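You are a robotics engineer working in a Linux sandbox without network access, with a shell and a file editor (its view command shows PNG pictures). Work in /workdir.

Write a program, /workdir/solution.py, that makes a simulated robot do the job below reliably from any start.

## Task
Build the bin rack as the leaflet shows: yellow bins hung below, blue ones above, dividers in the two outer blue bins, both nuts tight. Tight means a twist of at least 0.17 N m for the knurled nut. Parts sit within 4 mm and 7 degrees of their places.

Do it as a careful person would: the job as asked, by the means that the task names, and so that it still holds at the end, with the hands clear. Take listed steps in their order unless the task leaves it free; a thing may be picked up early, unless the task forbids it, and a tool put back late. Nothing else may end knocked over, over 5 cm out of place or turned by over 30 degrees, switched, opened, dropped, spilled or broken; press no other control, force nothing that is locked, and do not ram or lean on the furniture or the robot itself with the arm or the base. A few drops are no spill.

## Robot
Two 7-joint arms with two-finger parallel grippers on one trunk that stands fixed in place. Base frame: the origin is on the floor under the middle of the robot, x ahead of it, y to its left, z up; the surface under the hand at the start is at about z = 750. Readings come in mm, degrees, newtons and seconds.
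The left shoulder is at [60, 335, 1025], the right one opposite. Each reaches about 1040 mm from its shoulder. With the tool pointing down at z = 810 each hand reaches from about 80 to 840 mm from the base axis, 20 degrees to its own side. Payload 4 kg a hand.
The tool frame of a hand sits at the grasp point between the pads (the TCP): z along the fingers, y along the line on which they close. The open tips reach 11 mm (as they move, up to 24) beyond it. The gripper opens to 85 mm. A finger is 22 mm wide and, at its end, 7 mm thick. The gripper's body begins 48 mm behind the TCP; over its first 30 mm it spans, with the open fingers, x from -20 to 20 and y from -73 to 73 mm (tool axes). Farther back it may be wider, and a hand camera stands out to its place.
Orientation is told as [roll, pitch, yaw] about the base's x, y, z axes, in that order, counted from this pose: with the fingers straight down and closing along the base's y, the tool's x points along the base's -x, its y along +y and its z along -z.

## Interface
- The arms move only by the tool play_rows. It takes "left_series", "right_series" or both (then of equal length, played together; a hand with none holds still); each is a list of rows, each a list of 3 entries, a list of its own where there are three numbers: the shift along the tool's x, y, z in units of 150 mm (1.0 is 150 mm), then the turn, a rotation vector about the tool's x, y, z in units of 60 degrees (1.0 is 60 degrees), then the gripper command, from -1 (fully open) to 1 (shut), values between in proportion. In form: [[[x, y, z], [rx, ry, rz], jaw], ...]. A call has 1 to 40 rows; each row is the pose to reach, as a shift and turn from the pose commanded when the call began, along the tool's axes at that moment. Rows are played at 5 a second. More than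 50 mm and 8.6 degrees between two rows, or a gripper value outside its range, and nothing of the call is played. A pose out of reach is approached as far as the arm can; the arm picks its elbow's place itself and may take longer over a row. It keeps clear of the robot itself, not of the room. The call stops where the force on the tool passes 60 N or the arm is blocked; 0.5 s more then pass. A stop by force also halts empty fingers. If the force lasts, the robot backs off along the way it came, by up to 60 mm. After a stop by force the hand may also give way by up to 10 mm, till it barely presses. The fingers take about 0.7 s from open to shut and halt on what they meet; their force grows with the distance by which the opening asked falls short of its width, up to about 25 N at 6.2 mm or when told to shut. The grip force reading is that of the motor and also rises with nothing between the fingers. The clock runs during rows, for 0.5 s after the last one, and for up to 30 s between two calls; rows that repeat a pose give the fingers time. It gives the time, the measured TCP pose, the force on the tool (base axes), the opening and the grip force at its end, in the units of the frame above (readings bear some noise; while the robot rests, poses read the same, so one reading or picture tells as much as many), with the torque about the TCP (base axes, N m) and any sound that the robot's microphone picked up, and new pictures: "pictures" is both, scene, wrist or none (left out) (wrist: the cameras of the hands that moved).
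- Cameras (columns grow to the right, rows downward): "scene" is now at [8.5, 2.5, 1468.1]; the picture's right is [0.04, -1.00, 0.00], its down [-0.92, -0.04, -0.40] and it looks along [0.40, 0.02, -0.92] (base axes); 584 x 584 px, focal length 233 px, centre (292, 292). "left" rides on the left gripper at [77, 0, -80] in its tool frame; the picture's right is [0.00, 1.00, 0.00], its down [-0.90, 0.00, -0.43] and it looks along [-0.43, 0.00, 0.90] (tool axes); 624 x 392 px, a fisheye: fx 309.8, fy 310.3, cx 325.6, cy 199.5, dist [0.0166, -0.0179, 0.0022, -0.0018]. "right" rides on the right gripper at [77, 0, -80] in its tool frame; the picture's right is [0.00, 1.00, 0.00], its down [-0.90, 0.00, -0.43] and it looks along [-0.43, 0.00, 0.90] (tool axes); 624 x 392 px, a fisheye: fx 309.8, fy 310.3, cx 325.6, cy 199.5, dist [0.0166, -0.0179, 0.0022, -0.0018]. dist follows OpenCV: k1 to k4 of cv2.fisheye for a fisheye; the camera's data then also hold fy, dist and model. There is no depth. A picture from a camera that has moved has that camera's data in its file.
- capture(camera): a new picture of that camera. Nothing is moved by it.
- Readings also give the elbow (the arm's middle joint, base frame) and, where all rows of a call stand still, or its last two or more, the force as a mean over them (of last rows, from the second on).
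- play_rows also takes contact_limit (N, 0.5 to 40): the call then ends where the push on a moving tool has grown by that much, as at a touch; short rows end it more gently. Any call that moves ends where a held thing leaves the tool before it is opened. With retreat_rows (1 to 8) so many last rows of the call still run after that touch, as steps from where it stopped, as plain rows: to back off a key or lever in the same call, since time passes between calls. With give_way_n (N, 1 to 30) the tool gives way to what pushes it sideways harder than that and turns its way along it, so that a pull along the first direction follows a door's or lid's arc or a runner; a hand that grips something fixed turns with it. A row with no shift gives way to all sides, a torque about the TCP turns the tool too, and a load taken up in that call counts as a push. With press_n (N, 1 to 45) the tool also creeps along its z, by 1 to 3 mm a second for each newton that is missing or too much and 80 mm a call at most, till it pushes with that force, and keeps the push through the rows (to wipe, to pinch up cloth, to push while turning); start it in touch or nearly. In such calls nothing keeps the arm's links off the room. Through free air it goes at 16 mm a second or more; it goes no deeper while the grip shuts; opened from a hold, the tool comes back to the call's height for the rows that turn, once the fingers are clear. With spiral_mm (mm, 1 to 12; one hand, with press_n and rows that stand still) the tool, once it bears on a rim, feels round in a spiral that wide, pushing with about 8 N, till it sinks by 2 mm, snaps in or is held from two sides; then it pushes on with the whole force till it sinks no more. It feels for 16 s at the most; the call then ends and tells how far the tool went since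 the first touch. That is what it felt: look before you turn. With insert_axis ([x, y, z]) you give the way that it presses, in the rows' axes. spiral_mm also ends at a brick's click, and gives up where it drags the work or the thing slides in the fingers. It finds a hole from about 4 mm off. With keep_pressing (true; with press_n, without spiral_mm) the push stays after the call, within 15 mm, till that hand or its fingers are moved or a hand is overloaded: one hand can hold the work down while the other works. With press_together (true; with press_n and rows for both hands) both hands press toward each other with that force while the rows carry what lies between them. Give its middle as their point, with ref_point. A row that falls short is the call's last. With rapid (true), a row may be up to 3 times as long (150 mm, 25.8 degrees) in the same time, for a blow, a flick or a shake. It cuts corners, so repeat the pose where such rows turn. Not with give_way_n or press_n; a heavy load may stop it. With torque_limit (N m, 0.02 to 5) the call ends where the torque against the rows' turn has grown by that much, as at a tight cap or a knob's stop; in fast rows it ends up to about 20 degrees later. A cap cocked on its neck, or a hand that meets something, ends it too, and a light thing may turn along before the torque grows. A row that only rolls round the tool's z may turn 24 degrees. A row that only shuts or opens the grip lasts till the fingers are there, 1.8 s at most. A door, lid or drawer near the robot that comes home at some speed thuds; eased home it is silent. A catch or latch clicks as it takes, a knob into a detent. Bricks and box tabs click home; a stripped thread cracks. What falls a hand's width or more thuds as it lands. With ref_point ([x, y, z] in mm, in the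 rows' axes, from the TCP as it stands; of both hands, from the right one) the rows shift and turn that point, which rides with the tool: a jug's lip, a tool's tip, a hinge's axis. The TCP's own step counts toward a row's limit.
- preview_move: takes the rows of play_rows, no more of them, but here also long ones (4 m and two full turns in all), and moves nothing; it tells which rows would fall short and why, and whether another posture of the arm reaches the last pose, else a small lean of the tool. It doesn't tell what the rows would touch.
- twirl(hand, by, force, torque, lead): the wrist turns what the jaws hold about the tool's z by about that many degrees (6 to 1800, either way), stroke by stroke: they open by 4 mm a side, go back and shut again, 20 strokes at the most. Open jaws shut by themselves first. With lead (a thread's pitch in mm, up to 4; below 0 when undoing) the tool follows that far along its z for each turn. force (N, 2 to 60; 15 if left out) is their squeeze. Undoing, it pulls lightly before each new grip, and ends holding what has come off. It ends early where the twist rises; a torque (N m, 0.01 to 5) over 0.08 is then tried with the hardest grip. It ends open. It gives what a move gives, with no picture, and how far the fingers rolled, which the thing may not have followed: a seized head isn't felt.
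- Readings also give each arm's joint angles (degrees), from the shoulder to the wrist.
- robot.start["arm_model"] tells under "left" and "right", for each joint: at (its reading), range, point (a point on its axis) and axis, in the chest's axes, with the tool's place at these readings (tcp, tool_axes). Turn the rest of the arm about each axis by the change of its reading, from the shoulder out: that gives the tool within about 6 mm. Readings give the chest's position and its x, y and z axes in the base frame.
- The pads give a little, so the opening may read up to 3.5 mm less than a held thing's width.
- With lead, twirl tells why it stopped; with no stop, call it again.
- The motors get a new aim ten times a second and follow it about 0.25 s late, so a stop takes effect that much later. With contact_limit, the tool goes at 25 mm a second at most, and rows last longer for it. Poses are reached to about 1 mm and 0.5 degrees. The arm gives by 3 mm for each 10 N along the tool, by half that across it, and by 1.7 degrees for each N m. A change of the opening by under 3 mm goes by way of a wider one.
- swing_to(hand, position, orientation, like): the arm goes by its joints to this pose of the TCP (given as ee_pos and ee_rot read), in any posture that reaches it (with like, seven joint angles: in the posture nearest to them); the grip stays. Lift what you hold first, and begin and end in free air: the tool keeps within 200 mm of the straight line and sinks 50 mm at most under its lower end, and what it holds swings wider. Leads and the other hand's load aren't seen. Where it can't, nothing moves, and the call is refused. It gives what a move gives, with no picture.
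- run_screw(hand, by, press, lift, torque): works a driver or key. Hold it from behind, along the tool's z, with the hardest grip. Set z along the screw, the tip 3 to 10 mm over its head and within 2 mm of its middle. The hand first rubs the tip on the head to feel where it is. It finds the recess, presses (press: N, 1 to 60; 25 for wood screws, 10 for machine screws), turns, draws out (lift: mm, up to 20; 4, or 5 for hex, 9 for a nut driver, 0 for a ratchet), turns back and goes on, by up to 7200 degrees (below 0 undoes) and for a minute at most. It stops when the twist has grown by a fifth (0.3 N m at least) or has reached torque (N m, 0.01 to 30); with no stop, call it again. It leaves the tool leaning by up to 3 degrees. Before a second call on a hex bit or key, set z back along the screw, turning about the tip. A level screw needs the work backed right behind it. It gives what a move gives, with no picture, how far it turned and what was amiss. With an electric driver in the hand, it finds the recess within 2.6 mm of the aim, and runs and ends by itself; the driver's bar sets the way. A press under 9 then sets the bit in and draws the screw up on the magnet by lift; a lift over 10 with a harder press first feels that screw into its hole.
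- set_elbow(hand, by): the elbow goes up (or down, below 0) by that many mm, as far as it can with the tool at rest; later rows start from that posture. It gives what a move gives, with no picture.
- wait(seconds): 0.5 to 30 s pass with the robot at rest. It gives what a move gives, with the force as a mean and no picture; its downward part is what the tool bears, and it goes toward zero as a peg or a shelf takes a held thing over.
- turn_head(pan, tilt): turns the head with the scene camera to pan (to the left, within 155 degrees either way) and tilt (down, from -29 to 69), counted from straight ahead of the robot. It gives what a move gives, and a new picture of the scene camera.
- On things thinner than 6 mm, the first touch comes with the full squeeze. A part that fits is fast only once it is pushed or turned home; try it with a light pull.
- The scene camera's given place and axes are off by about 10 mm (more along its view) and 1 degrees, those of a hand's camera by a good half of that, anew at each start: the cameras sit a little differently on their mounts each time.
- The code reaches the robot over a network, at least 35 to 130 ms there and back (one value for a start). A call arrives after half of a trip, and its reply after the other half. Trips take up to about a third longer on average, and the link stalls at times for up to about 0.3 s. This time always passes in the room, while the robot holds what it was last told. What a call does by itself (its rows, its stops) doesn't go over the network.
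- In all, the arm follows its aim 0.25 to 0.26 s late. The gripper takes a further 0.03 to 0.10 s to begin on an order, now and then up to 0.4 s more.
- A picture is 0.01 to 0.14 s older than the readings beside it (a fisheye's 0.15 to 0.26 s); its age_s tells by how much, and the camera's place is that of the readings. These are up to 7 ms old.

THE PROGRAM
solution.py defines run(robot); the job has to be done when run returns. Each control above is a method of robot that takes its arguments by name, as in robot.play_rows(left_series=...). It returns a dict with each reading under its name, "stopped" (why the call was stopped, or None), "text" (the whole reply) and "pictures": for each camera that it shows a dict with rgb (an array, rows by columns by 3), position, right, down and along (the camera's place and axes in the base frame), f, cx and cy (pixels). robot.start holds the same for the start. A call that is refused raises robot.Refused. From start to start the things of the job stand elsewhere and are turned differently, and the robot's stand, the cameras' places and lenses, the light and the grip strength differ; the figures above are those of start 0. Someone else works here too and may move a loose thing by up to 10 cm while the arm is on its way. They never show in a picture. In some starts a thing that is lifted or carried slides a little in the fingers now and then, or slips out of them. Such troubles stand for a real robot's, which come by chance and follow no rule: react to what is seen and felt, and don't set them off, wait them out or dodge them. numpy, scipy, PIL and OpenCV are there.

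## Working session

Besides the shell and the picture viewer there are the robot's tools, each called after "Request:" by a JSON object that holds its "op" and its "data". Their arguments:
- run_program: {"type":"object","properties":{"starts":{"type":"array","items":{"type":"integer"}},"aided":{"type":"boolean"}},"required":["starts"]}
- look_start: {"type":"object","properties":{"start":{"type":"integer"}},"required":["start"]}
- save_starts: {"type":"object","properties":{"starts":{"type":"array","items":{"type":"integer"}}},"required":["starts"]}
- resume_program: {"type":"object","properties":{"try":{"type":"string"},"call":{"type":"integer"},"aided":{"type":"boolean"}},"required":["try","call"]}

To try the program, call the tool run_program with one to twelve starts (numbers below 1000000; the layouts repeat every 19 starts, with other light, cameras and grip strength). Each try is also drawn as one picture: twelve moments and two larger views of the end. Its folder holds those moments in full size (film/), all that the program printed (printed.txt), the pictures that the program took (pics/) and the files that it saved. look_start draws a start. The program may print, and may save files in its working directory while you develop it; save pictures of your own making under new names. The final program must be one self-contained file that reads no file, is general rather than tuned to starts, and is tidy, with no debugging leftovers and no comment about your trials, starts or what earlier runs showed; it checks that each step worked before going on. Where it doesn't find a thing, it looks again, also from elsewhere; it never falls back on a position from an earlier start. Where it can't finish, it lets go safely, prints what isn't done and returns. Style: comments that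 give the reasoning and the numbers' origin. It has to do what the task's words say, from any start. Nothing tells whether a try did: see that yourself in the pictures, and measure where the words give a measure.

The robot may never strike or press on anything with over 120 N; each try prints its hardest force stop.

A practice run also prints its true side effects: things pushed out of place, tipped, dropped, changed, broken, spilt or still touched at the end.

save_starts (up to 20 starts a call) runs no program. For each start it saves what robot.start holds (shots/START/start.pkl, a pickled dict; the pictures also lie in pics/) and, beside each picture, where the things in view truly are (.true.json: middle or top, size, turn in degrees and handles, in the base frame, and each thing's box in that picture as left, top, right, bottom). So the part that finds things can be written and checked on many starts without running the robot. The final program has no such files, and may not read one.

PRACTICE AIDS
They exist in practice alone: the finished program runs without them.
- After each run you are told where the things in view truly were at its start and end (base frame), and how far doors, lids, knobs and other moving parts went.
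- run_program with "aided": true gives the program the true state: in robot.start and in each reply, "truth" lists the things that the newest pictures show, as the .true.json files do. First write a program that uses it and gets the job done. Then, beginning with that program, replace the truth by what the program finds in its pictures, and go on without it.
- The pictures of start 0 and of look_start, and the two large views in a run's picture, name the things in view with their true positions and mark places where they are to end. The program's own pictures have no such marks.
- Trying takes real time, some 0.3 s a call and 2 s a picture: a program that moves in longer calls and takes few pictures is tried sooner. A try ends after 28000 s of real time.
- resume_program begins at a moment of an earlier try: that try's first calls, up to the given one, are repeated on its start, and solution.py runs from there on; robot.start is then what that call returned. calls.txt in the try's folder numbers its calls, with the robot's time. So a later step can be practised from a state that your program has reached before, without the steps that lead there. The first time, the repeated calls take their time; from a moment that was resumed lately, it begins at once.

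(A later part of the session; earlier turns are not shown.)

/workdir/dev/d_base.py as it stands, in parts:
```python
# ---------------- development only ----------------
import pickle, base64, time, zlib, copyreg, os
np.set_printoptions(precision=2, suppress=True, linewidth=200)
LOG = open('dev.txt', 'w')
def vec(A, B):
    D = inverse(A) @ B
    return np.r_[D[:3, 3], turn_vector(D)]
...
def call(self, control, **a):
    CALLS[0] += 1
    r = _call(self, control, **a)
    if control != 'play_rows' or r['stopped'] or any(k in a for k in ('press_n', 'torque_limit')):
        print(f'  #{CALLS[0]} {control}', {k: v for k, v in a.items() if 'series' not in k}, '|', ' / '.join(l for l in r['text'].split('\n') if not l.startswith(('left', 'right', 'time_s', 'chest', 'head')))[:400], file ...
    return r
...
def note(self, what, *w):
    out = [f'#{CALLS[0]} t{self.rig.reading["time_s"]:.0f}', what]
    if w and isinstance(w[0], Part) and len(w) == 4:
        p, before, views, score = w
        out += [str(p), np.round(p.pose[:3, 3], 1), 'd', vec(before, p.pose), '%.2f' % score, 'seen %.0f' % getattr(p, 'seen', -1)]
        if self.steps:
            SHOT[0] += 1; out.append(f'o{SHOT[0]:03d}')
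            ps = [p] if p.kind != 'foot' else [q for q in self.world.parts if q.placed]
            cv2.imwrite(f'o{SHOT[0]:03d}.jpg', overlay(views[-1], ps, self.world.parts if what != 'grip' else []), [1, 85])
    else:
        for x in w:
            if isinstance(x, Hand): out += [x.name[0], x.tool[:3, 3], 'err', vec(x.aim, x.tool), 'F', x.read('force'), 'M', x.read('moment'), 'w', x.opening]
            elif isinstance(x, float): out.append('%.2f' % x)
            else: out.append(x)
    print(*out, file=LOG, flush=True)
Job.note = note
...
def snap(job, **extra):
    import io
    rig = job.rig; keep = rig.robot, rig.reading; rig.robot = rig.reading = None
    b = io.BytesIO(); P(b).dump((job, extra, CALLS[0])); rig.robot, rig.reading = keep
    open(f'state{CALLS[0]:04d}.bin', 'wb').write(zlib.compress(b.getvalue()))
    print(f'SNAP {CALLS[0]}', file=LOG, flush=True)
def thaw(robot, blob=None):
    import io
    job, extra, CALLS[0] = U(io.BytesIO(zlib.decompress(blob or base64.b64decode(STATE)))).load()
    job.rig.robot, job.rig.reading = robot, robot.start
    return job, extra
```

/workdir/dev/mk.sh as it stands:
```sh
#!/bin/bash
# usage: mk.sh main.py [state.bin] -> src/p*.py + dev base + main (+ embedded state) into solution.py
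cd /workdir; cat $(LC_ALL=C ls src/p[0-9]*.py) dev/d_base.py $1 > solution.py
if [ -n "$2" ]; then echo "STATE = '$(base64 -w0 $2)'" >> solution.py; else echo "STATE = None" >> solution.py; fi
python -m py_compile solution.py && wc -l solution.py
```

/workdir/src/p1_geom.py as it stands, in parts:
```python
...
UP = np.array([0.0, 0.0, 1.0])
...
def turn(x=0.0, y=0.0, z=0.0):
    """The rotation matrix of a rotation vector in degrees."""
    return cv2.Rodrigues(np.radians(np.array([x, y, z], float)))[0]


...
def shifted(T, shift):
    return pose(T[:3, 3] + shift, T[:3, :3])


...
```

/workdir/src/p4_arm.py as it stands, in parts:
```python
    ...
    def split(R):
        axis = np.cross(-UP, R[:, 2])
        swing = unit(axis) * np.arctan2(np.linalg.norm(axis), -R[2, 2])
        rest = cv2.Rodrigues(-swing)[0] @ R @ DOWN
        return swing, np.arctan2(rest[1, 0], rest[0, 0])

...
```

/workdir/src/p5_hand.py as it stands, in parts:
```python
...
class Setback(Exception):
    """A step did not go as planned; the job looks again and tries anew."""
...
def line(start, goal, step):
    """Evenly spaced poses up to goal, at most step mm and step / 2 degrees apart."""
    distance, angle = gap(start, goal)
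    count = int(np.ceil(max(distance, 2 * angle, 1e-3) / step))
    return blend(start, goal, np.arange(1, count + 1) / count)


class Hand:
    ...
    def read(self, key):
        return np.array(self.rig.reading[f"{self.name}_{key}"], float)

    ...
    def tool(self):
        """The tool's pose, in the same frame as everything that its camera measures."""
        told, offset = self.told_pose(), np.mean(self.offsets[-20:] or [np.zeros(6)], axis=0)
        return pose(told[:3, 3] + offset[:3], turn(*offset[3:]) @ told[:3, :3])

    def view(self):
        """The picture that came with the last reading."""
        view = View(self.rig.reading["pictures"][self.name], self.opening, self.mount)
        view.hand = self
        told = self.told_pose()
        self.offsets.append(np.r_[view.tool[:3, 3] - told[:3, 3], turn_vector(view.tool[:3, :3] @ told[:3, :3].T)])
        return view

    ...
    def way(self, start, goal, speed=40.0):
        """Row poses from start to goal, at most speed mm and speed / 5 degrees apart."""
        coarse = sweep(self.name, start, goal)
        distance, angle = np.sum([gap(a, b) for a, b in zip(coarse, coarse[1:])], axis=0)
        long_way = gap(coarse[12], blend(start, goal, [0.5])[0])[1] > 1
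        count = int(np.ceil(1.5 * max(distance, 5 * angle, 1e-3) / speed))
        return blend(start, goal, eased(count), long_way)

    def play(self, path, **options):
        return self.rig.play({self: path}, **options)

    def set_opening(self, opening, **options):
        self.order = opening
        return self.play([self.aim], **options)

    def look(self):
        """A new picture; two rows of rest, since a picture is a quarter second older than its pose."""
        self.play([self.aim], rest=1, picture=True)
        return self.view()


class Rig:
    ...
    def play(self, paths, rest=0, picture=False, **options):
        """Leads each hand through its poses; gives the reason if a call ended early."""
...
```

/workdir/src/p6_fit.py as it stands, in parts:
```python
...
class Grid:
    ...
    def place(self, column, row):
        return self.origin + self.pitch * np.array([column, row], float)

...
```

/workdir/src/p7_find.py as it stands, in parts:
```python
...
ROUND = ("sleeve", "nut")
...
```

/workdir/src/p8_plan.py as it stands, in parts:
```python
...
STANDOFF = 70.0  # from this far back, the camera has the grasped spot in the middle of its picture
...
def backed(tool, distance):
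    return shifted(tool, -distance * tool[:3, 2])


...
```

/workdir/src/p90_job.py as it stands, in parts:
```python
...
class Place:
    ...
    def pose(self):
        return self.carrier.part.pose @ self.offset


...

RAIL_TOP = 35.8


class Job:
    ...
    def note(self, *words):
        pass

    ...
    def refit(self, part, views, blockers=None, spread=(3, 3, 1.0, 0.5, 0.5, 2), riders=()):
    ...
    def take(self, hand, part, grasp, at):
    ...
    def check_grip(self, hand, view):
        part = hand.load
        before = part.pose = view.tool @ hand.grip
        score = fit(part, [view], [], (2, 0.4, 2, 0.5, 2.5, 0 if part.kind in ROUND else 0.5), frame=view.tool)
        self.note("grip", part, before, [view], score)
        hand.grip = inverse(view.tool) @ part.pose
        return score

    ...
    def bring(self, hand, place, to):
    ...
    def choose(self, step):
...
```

View /workdir/tmp/a.png

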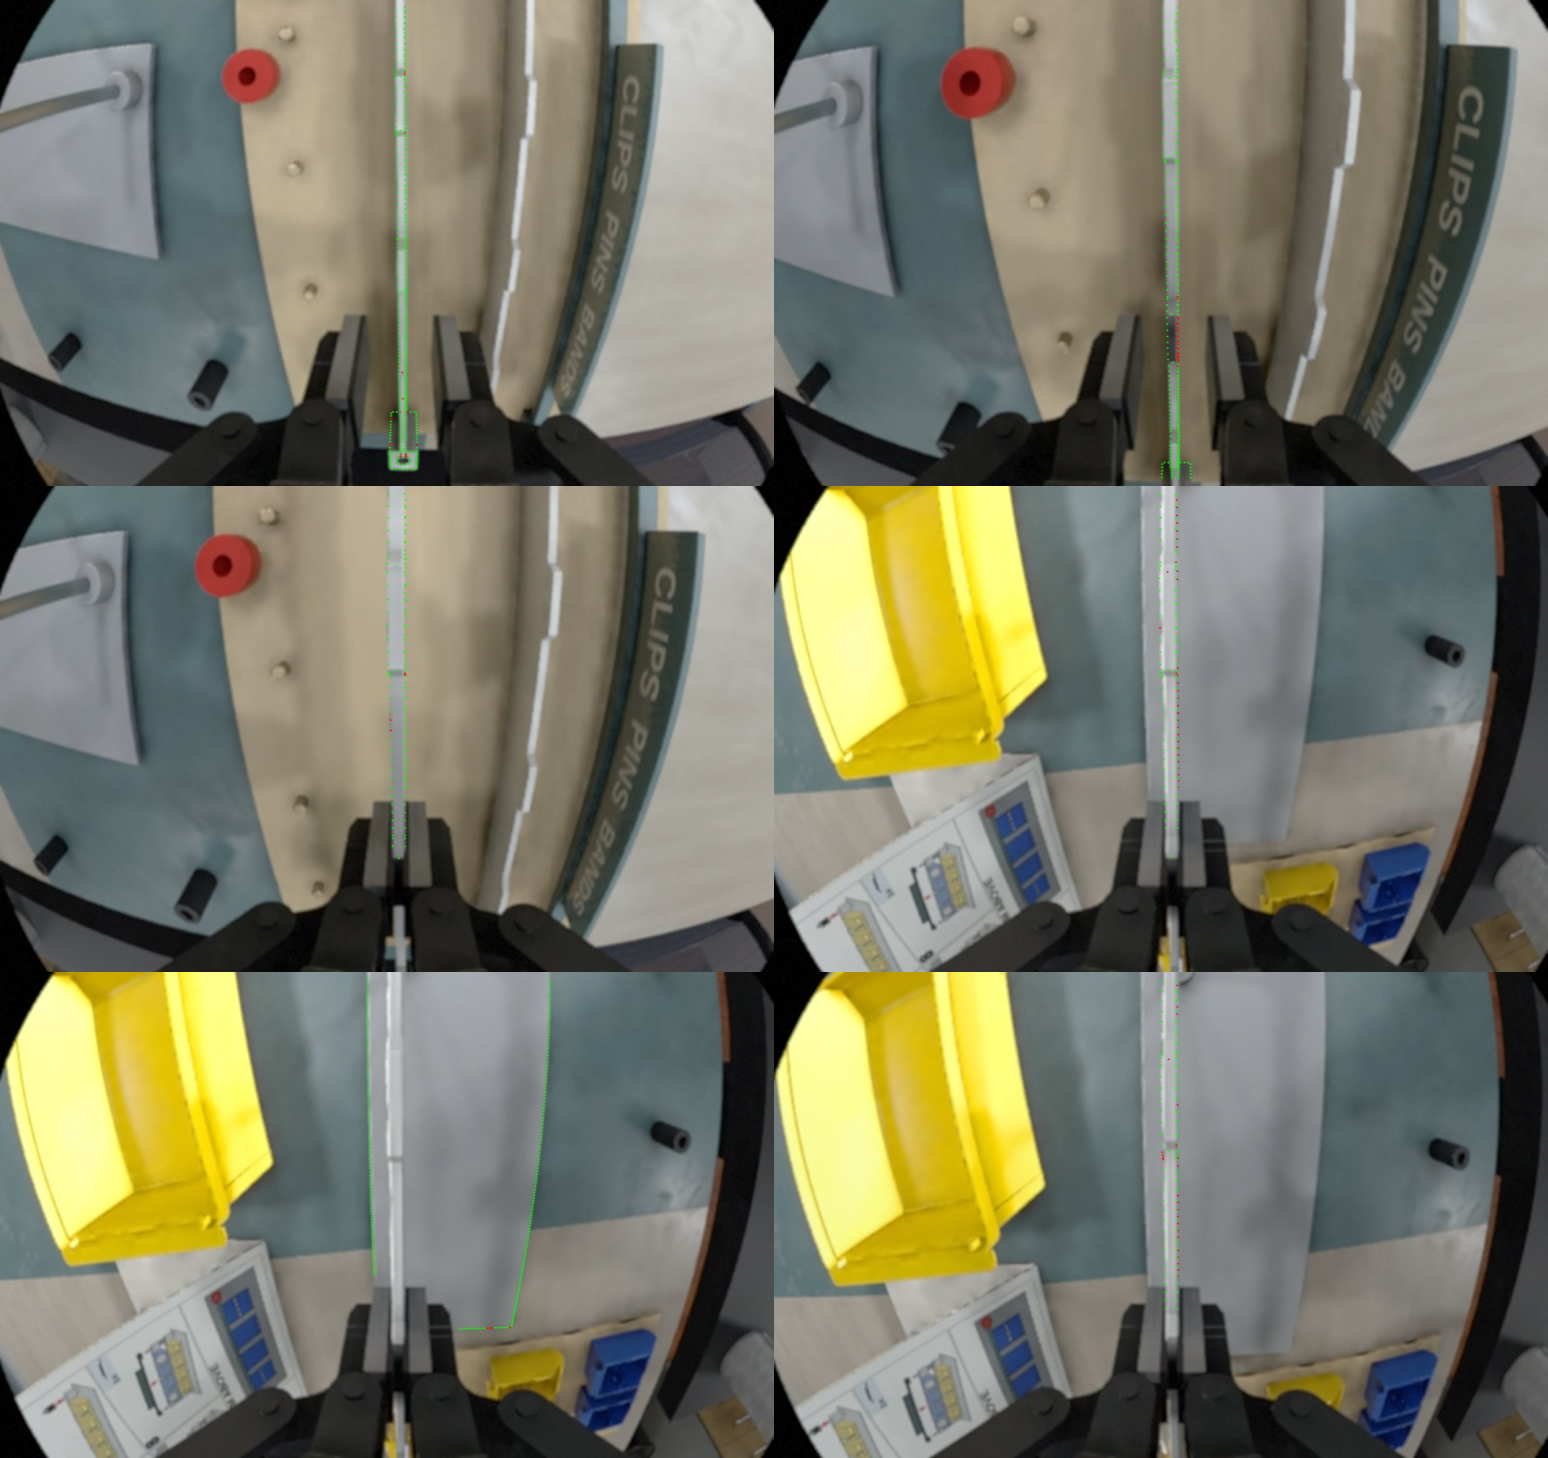

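```bash
cd /workdir; python - <<'E'
p='/workdir/src/p90_job.py'; s=open(p).read()
s=s.replace("(2, 0.4, 2, 0.5, 2.5, 0 if part.kind in ROUND else 0.5), frame","(0, 0.4, 0, 0.3, 0, 0.3) if part.kind in FLAT else (2, 0.4, 2, 0.5, 2.5, 0 if part.kind in ROUND else 0.5), frame")
s=s.replace("RAIL_TOP = 35.8","RAIL_TOP = 35.8\nFLAT = ('rail', 'sign', 'divider')")
open(p,'w').write(s)
E
cat > dev/m1.py <<'E'
def run(robot):
    job, _ = thaw(robot)
    place, part, (cost, hand, grasp, at, to) = job.choose(job.steps[0])
    job.take(hand, part, grasp, at)
    goal = job.bring(hand, place, to)
    snap(job, hand=hand, goal=goal, place=place)
    top = shifted(goal, 148 * UP)
    for dy in (0, 1, -1, 2, -2, 3, -3):
        t = top @ pose([0, dy, 0])
        hand.play(line(hand.aim, shifted(t, 3 * UP), 3), rest=2); job.note('above', dy, hand)
        for dz in (0, -1, -2, -3, -4, -6):
            s = hand.play(line(hand.aim, shifted(t, dz * UP), 0.5), rest=2); job.note('dz', dz, vec(top, hand.tool), hand.read('force') @ top[:3, :3], hand.read('moment') @ top[:3, :3])
            if abs(hand.read('force')[2]) > 5: break
        hand.play(line(hand.aim, shifted(t, 3 * UP), 3))
    job.check_grip(hand, hand.look())
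E
dev/mk.sh dev/m1.py runs/013_start0/state0010.bin
cat > dev/show.py <<'E'
import cv2,sys,numpy as np,glob
# show.py dir scale ncols names...
d=sorted(glob.glob(f'/workdir/runs/{sys.argv[1]}*'))[-1]; z=float(sys.argv[2]); n=int(sys.argv[3])
f=[x for a in sys.argv[4:] for x in sorted(glob.glob(f'{d}/{a}*')) if x.endswith(('png','jpg'))]
ims=[]
for x in f:
    im=cv2.imread(x); im=cv2.resize(im,None,fx=z*624/im.shape[1],fy=z*624/im.shape[1],interpolation=cv2.INTER_AREA if z*624<im.shape[1] else cv2.INTER_CUBIC); cv2.putText(im,x.split('/')[-1],(5,15),0,.5,(255,255,0),1); ims.append(im)
H=max(i.shape[0] for i in ims);W=max(i.shape[1] for i in ims)
ims=[np.pad(i,((0,H-i.shape[0]),(0,W-i.shape[1]),(0,0))) for i in ims]
while len(ims)%n: ims.append(ims[0]*0)
cv2.imwrite('/workdir/tmp/a.png',np.vstack([np.hstack(ims[i:i+n]) for i in range(0,len(ims),n)]))
E
```

```text
1555 solution.py
```

Request:
{"op": "resume_program", "data": {"try": "013_start0", "call": 10}}

```text
start 0: the program ran to its end; ended at 154 s after 65 calls; force stops 0; side effects: rack rail0 is still touched; picture: runs/014_start0/film.png
truly, at the start (base frame, mm): rack foot middle [511.0, -21.0, 830.0], turned -98.0 degrees; bin rail middle [449.0, -329.0, 779.0], turned 2.0 degrees; small bin middle [376.0, 461.0, 770.0], turned 141.0 degrees; small bin middle [458.0, 290.0, 778.0], turned -90.0 degrees; small bin middle [458.0, 214.0, 778.0], turned -90.0 degrees; small bin middle [570.0, 290.0, 778.0], turned -90.0 degrees; spacer sleeve middle [329.0, -27.0, 768.0], turned 36.0 degrees; bin divider middle [553.0, 214.0, 782.0], turned -90.0 degrees; bin rail middle [451.0, -377.0, 779.0], turned 2.0 degrees; small bin middle [346.0, 290.0, 778.0], turned -90.0 degrees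; small bin middle [346.0, 214.0, 778.0], turned -90.0 degrees; small bin middle [458.0, 366.0, 778.0], turned -90.0 degrees; small bin middle [570.0, 366.0, 778.0], turned -90.0 degrees; spacer sleeve middle [330.0, -192.0, 768.0], turned -146.0 degrees; bin divider middle [598.0, 214.0, 782.0], turned -90.0 degrees; header sign middle [452.0, -425.0, 784.0], turned 2.0 degrees
truly, at the end (base frame, mm): rack foot middle [511.0, -21.0, 830.0], turned -98.0 degrees; bin rail middle [555.0, -27.0, 936.0], turned -98.0 degrees; small bin middle [376.0, 461.0, 770.0], turned 141.0 degrees; small bin middle [458.0, 290.0, 778.0], turned -90.0 degrees; small bin middle [458.0, 214.0, 778.0], turned -90.0 degrees; small bin middle [570.0, 290.0, 778.0], turned -90.0 degrees; spacer sleeve middle [329.0, -27.0, 768.0], turned 36.0 degrees; bin divider middle [553.0, 214.0, 782.0], turned -90.0 degrees; bin rail middle [451.0, -377.0, 779.0], turned 2.0 degrees; small bin middle [346.0, 290.0, 778.0], turned -90.0 degrees; small bin middle [346.0, 214.0, 778.0], turned -90.0 degrees; small bin middle [458.0, 366.0, 778.0], turned -90.0 degrees; small bin middle [570.0, 366.0, 778.0], turned -90.0 degrees; spacer sleeve middle [330.0, -192.0, 768.0], turned -146.0 degrees; bin divider middle [598.0, 214.0, 782.0], turned -90.0 degrees; header sign middle [452.0, -425.0, 784.0], turned 2.0 degrees
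```

```bash
cd /workdir/runs; cut -c1-200 $(ls -d * | tail -1)/dev.txt
```

```text
#13 t46 refit rail [ 448.  -328.8  757.1] d [-0.44  0.25 -0.01 -0.03  0.08 -0.01] 0.76 seen 251 o001
#14 t49 refit rail [ 447.7 -328.8  757. ] d [-0.26 -0.02 -0.15  0.13  0.    0.03] 0.68 seen 534 o002
#15 t52 down None r [ 447.63 -329.86  796.4 ] err [-0.18  0.33  0.06 -0.2   0.14 -0.03] F [ 0.1  1.1 -0.4] M [ 0.    0.03 -0.01] w 20.5
#16 t53 shut 3.10 3.20 r [ 447.73 -329.56  796.5 ] err [-0.06  0.02 -0.03 -0.08  0.11 -0.02] F [ 0.8  1.2 -0.1] M [ 0.02  0.02 -0.05] w 3.1
#17 t56 lifted None r [ 448.13 -329.56  841.1 ] err [ 0.25  0.03  0.28 -0.14  0.09 -0.02] F [ 0.  -0.2 -1.9] M [-0.02  0.05  0.02] w 3.1
#17 t56 grip rail [ 448.4 -329.5  801.5] d [ 0.    0.01  0.    0.03 -0.   -0.12] 0.54 seen 76 o003
#18 t64 grip rail [550.4 -26.2 921.7] d [-0.    0.19 -0.    0.    0.    0.09] 0.55 seen 76 o004
#18 t64 refit foot [550.8 -27.  750.6] d [ 0.54  0.47  0.59  0.    0.   -0.09] 0.86 seen 237 o005
SNAP 18
#19 t66 above 0 r [551.04 -27.49 953.82] err [ 0.39 -0.27 -0.38  0.01  0.01 -0.  ] F [-0.5  0.  -1.5] M [-0.01 -0.01  0.  ] w 3.1
#20 t68 dz 0 [-0.29  0.35  0.43  0.01 -0.03  0.02] [ 0.43 -0.56  1.1 ] [-0.01  0.01 -0.  ]
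#21 t70 dz -1 [ 0.65 -0.08  2.04  0.01 -0.03  0.02] [-0.33  1.35  1.6 ] [ 0.    0.   -0.02]
#22 t71 dz -2 [ 0.56 -0.77  2.03 -0.09 -0.03 -0.18] [0.71 0.01 0.7 ] [-0.02 -0.07 -0.11]
#23 t73 dz -3 [-0.52 -0.53  2.53  0.01  0.07 -0.18] [0.07 0.59 1.7 ] [ 0.01  0.01 -0.03]
#24 t75 dz -4 [-0.05  0.01  4.33  0.01 -0.03 -0.08] [0.14 1.09 0.9 ] [-0.   -0.02 -0.03]
#25 t76 dz -6 [ 0.73 -0.2   6.34 -0.09  0.07 -0.08] [-0.15  0.42  1.8 ] [ 0.02 -0.02 -0.02]
#27 t79 above 1 r [550.44 -26.69 952.82] err [-0.08 -0.6   0.26  0.01 -0.02  0.02] F [ 0.1 -0.6 -1.8] M [0.01 0.03 0.01] w 2.7
#28 t81 dz 0 [-0.03  0.82  0.23  0.01 -0.03  0.02] [-0.33 -0.16  1.7 ] [ 0.    0.03 -0.04]
#29 t83 dz -1 [-0.01  1.72  0.53  0.01 -0.03  0.02] [-0.16 -0.38  1.2 ] [-0.02  0.01  0.01]
#30 t84 dz -2 [-0.28  1.25  2.03  0.01 -0.03  0.02] [0.12 0.18 1.  ] [ 0.01 -0.    0.02]
#31 t86 dz -3 [-0.18  1.24  3.03  0.01 -0.03  0.02] [ 0.55 -0.38  1.8 ] [ 0.02  0.04 -0.01]
#32 t87 dz -4 [ 0.99  0.98  3.44  0.01 -0.03  0.02] [ 0.2  -0.73  2.1 ] [-0.01 -0.03 -0.03]
#33 t89 dz -6 [-1.29  1.29  6.13  0.01 -0.03  0.02] [0.64 0.32 1.4 ] [0.   0.03 0.  ]
#35 t92 above -1 r [551.74 -27.99 953.12] err [ 0.78 -0.18  0.03  0.01  0.06  0.02] F [-0.6 -0.4 -1.7] M [ 0.02 -0.02  0.  ] w 2.7
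#36 t94 dz 0 [-0.35 -0.85  0.43  0.01 -0.03 -0.08] [-0.26  0.34  1.9 ] [-0.01 -0.04 -0.01]
#37 t96 dz -1 [-0.27 -0.97  1.03  0.01 -0.13  0.02] [ 0.27 -0.24  1.5 ] [-0.02 -0.05 -0.02]
#38 t97 dz -2 [ 0.38 -1.36  1.63  0.11 -0.03 -0.08] [-0.43  0.56 -0.4 ] [-0.   -0.17  0.02]
#39 t98 dz -3 [ 0.55 -0.07  4.03  0.01  0.37 -0.07] [0.01 0.9  2.7 ] [-0.02 -0.01 -0.01]
#40 t100 dz -4 [ 0.55 -0.07  3.83  0.01  0.27 -0.07] [0.05 0.4  2.5 ] [-0.06  0.02 -0.05]
#41 t102 dz -6 [-0.07 -0.19  4.83 -0.09  0.27 -0.07] [-0.13  2.84  1.3 ] [-0.11 -0.03 -0.  ]
#43 t104 above 2 r [549.14 -26.49 953.42] err [-0.09 -0.32 -0.19 -0.06 -0.09 -0.05] F [-0.5  0.  -2.2] M [-0.02 -0.01  0.03] w 2.7
#44 t107 dz 0 [-0.28  1.96  0.23 -0.09 -0.13 -0.08] [ 0.08 -0.11  1.9 ] [0.03 0.02 0.  ]
#45 t108 dz -1 [ 1.    1.69  0.94 -0.09 -0.13 -0.08] [0.16 1.19 1.6 ] [ 0.    0.01 -0.01]
#46 t110 dz -2 [ 0.09  1.71  2.23 -0.09 -0.13 -0.08] [ 0.96 -1.04  2.9 ] [ 0.03 -0.03 -0.08]
#47 t111 dz -3 [-0.1   1.84  3.43  0.11 -0.33 -0.08] [-0.33 -2.48 -0.3 ] [ 0.11 -0.12 -0.03]
#48 t112 dz -4 [-0.13  1.64  3.53  0.01 -0.33 -0.08] [0.01 0.1  0.9 ] [ 0.01 -0.07 -0.04]
#49 t114 dz -6 [-0.35  1.56  6.53  0.21  0.27 -0.08] [-0.18 -0.58  0.6 ] [ 0.04 -0.04  0.04]
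#51 t117 above -2 r [552.14 -26.69 952.12] err [-0.25  0.41  0.78  0.16  0.21 -0.06] F [ 0.2 -0.5 -1.6] M [0.01 0.02 0.  ] w 2.7
#52 t120 dz 0 [ 0.2  -1.23 -0.17 -0.19  0.07  0.42] [0.38 0.55 0.7 ] [ 0.01 -0.02  0.03]
#53 t121 dz -1 [-0.06 -1.7   1.13 -0.19  0.07  0.42] [ 0.28 -0.14  1.5 ] [0.02 0.02 0.02]
#54 t122 dz -2 [-0.17 -1.69  1.63 -0.19  0.07 -0.08] [-0.27  0.24  0.6 ] [-0.03  0.22 -0.01]
#55 t124 dz -3 [-0.18 -1.79  1.63 -0.19  0.07 -0.08] [ 0.75  0.3  -2.5 ] [-0.03  0.01 -0.  ]
#56 t125 dz -4 [-0.18 -1.79  1.63 -0.19  0.07 -0.08] [-0.17  0.13 -4.  ] [-0.02  0.01  0.01]
#57 t127 dz -6 [-0.18 -1.79  1.63 -0.19  0.07 -0.08] [ 0.75  0.21 -5.6 ] [-0.05  0.05 -0.03]
#59 t130 above 3 r [547.84 -26.39 953.02] err [-0.04 -0.11  0.1  -0.13  0.05 -0.05] F [ 1.1  0.1 -1.5] M [0.   0.01 0.02] w 2.7
#60 t132 dz 0 [ 0.64  2.75  0.24 -0.19  0.07 -0.18] [-0.28 -0.57  0.7 ] [ 0.    0.02 -0.02]
#61 t133 dz -1 [ 0.63  2.75  0.74 -0.19  0.07 -0.08] [-0.55  1.18  1.1 ] [-0.01  0.03  0.02]
#62 t135 dz -2 [-0.1   2.54  2.13  0.31  0.07  0.42] [ 1.05 -0.44  1.6 ] [-0.03  0.02 -0.  ]
#63 t136 dz -3 [ 0.01  2.63  2.03  0.31 -0.13 -0.08] [-0.05  0.41  0.4 ] [0.04 0.19 0.06]
#64 t138 dz -4 [-0.71  2.52  3.23  0.31 -0.03  0.02] [ 0.99 -0.94 -0.6 ] [0.07 0.22 0.09]
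#65 t139 dz -6 [-0.85  3.04  6.03  0.31 -0.03  0.12] [-0.07 -1.3   0.2 ] [0.04 0.17 0.16]
#67 t142 above -3 r [553.84 -26.99 953.72] err [-0.19 -0.13 -0.41  0.   -0.09  0.16] F [ 0.  -0.3 -1.2] M [0.   0.   0.02] w 2.9
#68 t145 dz 0 [-1.01 -3.49 -0.47  0.11 -0.13  0.12] [-0.54  0.48 -1.1 ] [-0.01 -0.19 -0.  ]
#69 t146 dz -1 [-0.01 -2.82  1.03  0.11 -0.03  0.22] [-0.65 -0.32  1.5 ] [-0.   -0.1   0.03]
#70 t147 dz -2 [ 0.02 -2.52  1.83  0.11 -0.03  0.12] [-0.34  0.45 -0.7 ] [-0.   -0.03  0.03]
#71 t149 dz -3 [-0.33 -3.68  1.53  0.11  0.17  0.12] [-1.37  0.99 -2.5 ] [-0.04 -0.   -0.03]
#72 t150 dz -4 [ 0.22 -3.35  1.53  0.11  0.17  0.12] [ 1.01  1.38 -4.7 ] [-0.06  0.01 -0.02]
#73 t152 dz -6 [ 0.22 -3.35  1.53  0.11  0.17  0.12] [ 0.    0.61 -6.9 ] [-0.06  0.05 -0.02]
#75 t154 grip rail [553.8 -27.3 913.4] d [ 0.    0.02 -0.   -0.01 -0.   -0.04] 0.54 seen 76 o006
```

```bash
cd /workdir; cat > dev/m2.py <<'E'
ENTRY = {'rail': None, 'bin': 11, 'sleeve': 112, 'divider': 33, 'sign': 40, 'nut': 22.5}
def put(job, hand, place, goal):
    part = hand.load
    entry = ENTRY[place.kind] or place.rise - 10
    hand.play(line(hand.aim, shifted(goal, (entry + 3) * UP), 3), rest=2); job.note('above', hand)
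    for dz in (-1, -3, -6):
        s = hand.play(line(hand.aim, shifted(goal, (entry + dz) * UP), 0.7), rest=2, contact_limit=5); job.note('dz', dz, s, hand)
        if s: raise Setback('stuck')
    s = hand.play(line(hand.aim, shifted(goal, 3 * UP), 4), rest=2, contact_limit=8); job.note('low', s, vec(goal, hand.tool), hand)
    s = hand.play(line(hand.aim, shifted(goal, -4 * UP), 0.6), rest=2, contact_limit=3); job.note('seat', s, vec(goal, hand.tool), hand)
    if abs(hand.tool[2, 3] - goal[2, 3]) > 3.5: raise Setback('not seated')
    grasp = hand.grasp
    hand.set_opening(grasp.loose, rest=1); hand.load = None; job.note('open', hand)
    s = hand.play(hand.way(hand.aim, backed(hand.aim, STANDOFF), 15), rest=2, picture=True); job.note('back', s, hand)
    part.placed = True; place.part = part
    job.refit(part, [hand.view()], spread=(2, 2, 1.5, 2, 2, 1))
    job.note('off', vec(place.pose, part.pose), vec(place.pose @ pose(rotation=turn(z=180)), part.pose)[3:])
    if place.kind in ('rail', 'sign', 'sleeve', 'divider'): part.pose = place.pose
def run(robot):
    job, _ = thaw(robot)
    for step in job.steps[:-1]:
        while any(not p.part for p in step):
            snap(job)
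            place, part, (cost, hand, grasp, at, to) = job.choose(step)
            job.note('PLAN', str(part), hand.name, cost, grasp.pose[:3, 3], grasp.pose[:3, 2], grasp.width)
            job.take(hand, part, grasp, at)
            goal = job.bring(hand, place, to)
            snap(job, hand=hand, goal=goal, place=place)
            put(job, hand, place, goal)
    snap(job)
E
dev/mk.sh dev/m2.py runs/013_start0/state0010.bin
```

```text
1570 solution.py
```

Request:
{"op": "resume_program", "data": {"try": "013_start0", "call": 10}}

```text
start 0: the program crashed; ended at 79 s after 14 calls; force stops 0; side effects: rack rail0 is still touched; picture: runs/015_start0/film.png
truly, at the start (base frame, mm): rack foot middle [511.0, -21.0, 830.0], turned -98.0 degrees; bin rail middle [449.0, -329.0, 779.0], turned 2.0 degrees; small bin middle [376.0, 461.0, 770.0], turned 141.0 degrees; small bin middle [458.0, 290.0, 778.0], turned -90.0 degrees; small bin middle [458.0, 214.0, 778.0], turned -90.0 degrees; small bin middle [570.0, 290.0, 778.0], turned -90.0 degrees; spacer sleeve middle [329.0, -27.0, 768.0], turned 36.0 degrees; bin divider middle [553.0, 214.0, 782.0], turned -90.0 degrees; bin rail middle [451.0, -377.0, 779.0], turned 2.0 degrees; small bin middle [346.0, 290.0, 778.0], turned -90.0 degrees; small bin middle [346.0, 214.0, 778.0], turned -90.0 degrees; small bin middle [458.0, 366.0, 778.0], turned -90.0 degrees; small bin middle [570.0, 366.0, 778.0], turned -90.0 degrees; spacer sleeve middle [330.0, -192.0, 768.0], turned -146.0 degrees; bin divider middle [598.0, 214.0, 782.0], turned -90.0 degrees; header sign middle [452.0, -425.0, 784.0], turned 2.0 degrees
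truly, at the end (base frame, mm): rack foot middle [511.0, -21.0, 830.0], turned -98.0 degrees; bin rail middle [552.0, -27.0, 905.0], turned -98.0 degrees; small bin middle [376.0, 461.0, 770.0], turned 141.0 degrees; small bin middle [458.0, 290.0, 778.0], turned -90.0 degrees; small bin middle [458.0, 214.0, 778.0], turned -90.0 degrees; small bin middle [570.0, 290.0, 778.0], turned -90.0 degrees; spacer sleeve middle [329.0, -27.0, 768.0], turned 36.0 degrees; bin divider middle [553.0, 214.0, 782.0], turned -90.0 degrees; bin rail middle [451.0, -377.0, 779.0], turned 2.0 degrees; small bin middle [346.0, 290.0, 778.0], turned -90.0 degrees; small bin middle [346.0, 214.0, 778.0], turned -90.0 degrees; small bin middle [458.0, 366.0, 778.0], turned -90.0 degrees; small bin middle [570.0, 366.0, 778.0], turned -90.0 degrees; spacer sleeve middle [330.0, -192.0, 768.0], turned -146.0 degrees; bin divider middle [598.0, 214.0, 782.0], turned -90.0 degrees; header sign middle [452.0, -425.0, 784.0], turned 2.0 degrees
Traceback (most recent call last):
  File "solution.py", line 1568, in run
    put(job, hand, place, goal)
    ~~~^^^^^^^^^^^^^^^^^^^^^^^^
  File "solution.py", line 1550, in put
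    if abs(hand.tool[2, 3] - goal[2, 3]) > 3.5: raise Setback('not seated')
                                                ^^^^^^^^^^^^^^^^^^^^^^^^^^^
<run_path>.Setback: not seated
```

```bash
cd /workdir/runs; cut -c1-200 $(ls -d * | tail -1)/dev.txt | sed 's/  */ /g; s/ err .*\] F/ F/' | head -90
```

```text
SNAP 10
#10 t32 PLAN rail right 0.38 [ 0. 0. 39.5] [ 0. 0. -1.] 3.20
#13 t46 refit rail [ 447.9 -328.8 757.1] d [-0.54 0.21 -0.07 -0.07 0.1 -0.02] 0.81 seen 251 o001
#14 t49 refit rail [ 447.7 -329. 756.9] d [-0.21 -0.17 -0.16 -0.13 0.03 -0.01] 0.81 seen 422 o002
#15 t52 down None r [ 447.22 -329.26 796.5 ] F [ 0.1 1.1 -0.4] M [ 0. 0.03 -0.01] w 20.5
#16 t54 shut 3.10 3.20 r [ 447.32 -329.36 796.7 ] F [ 1. 0.5 -0.3] M [ 0. -0.14 -0.02] w 3.1
#17 t56 lifted None r [ 448.22 -329.56 841.2 ] F [ 0. -0.2 -1.9] M [-0.02 0.05 0.02] w 3.1
#17 t56 grip rail [ 448.8 -329.6 801.5] d [-0. -0.11 0. -0.01 -0. -0.12] 0.53 seen 80 o003
#18 t64 grip rail [551.2 -26.1 920.5] d [-0. 0.32 0. 0. 0. 0.06] 0.57 seen 77 o004
#18 t64 refit foot [550.7 -27.4 750.7] d [ 0.96 0.38 0.63 0. 0. -0.11] 0.86 seen 236 o005
SNAP 18
#19 t66 above r [551.04 -26.98 954.03] F [-0.7 0. -1.1] M [0.03 0.02 0. ] w 3.1
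#20 t68 dz -1 None r [550.04 -26.88 948.43] F [ 0.5 -0.5 -1.1] M [-0.01 0.01 0. ] w 3.1
#21 t70 dz -3 None r [550.44 -27.68 947.03] F [-1.7 0.4 -1.7] M [-0.01 0.02 0.08] w 3.1
#22 t72 dz -6 None r [550.64 -26.98 943.93] F [-0.4 -0.1 -1.5] M [-0.02 0. 0.08] w 3.1
 #23 play_rows {'contact_limit': 8} | stopped in row 6 (right hand): the force on the tool changed by as much as was asked; the commanded pose now lies on the row's line, as far along as the tool got
#23 t74 low stopped in row 6 (right hand): the force on the tool changed by as much as was asked; the commanded pose now lies on the row's line, as far along as the tool got [ 0.47 -0.2 -132.26 
 #24 play_rows {'contact_limit': 3} | stopped in row 23 (right hand): the force on the tool changed by as much as was asked; the commanded pose now lies on the row's line, as far along as the tool go
#24 t79 seat stopped in row 23 (right hand): the force on the tool changed by as much as was asked; the commanded pose now lies on the row's line, as far along as the tool got [ 0.54 -0.11 -119.86
```

```bash
cd /workdir; python - <<'E'
p='/workdir/dev/d_base.py'; s=open(p).read()
s=s.replace("            elif isinstance(x, float)","            elif isinstance(x, str) and 'stopped in row' in x: out.append('STOP' + x[14:18] + ('touch' if 'as was asked' in x else x[30:80]))\n            elif isinstance(x, float)")
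s=s.replace("if control != 'play_rows' or r['stopped'] or","if control != 'play_rows' or (r['stopped'] and 'as was asked' not in r['stopped']) or")
s=s.replace("out += [x.name[0], x.tool[:3, 3], 'err', vec(x.aim, x.tool), 'F', x.read('force'), 'M', x.read('moment'), 'w', x.opening]","out += ['e', np.round(vec(x.aim, x.tool), 1), 'F', np.round(x.read('force') @ x.tool[:3, :3], 1), 'M', x.read('moment') @ x.tool[:3, :3], 'w', x.opening]")
s=s.replace("    print(*out, file=LOG, flush=True)","    print(re.sub(r'\\[ ', '[', re.sub(' +', ' ', ' '.join(map(str, out)))), file=LOG, flush=True)").replace("import pickle,","import re, pickle,")
open(p,'w').write(s)
E
tail -3 runs/015_start0/dev.txt | cut -c150-; python dev/show.py 015 0.9 3 film/0[6-9] film/1; ls runs/015*/film
```

```text
ar along as the tool got [   0.47   -0.2  -132.26    0.07    0.03    0.03] r [550.74 -26.88 934.73] err [-0.03 -0.17  0.18  0.06  0.    0.03] F [-0.7 -0.9 -0.5] M [ 0.17 -0.01  0.09] w 3.1
lies on the row's line, as far along as the tool got
 far along as the tool got [   0.54   -0.11 -119.86    0.07    0.03    0.03] r [550.64 -26.98 922.33] err [ 0.09 -0.08  0.01  0.06  0.    0.03] F [-0.4 -0.7  0.3] M [ 0.18 -0.02  0.04] w 3.1
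00_28s.png
01_38s.png
02_38s.png
03_46s.png
04_52s.png
05_52s.png
06_65s.png
07_65s.png
08_70s.png
09_79s.png
10_79s.png
11_79s.png
```

```bash
cd /workdir; python dev/show.py 015 1.3 2 film/08 film/11; tail -3 runs/015_start0/printed.txt; python -c "
import cv2;print(cv2.imread('runs/015_start0/film/11_79s.png').shape, cv2.imread('runs/015_start0/film.png').shape)"
```

```text
    if abs(hand.tool[2, 3] - goal[2, 3]) > 3.5: raise Setback('not seated')
                                                ^^^^^^^^^^^^^^^^^^^^^^^^^^^
<run_path>.Setback: not seated
(400, 640, 3) (1000, 1280, 3)
```

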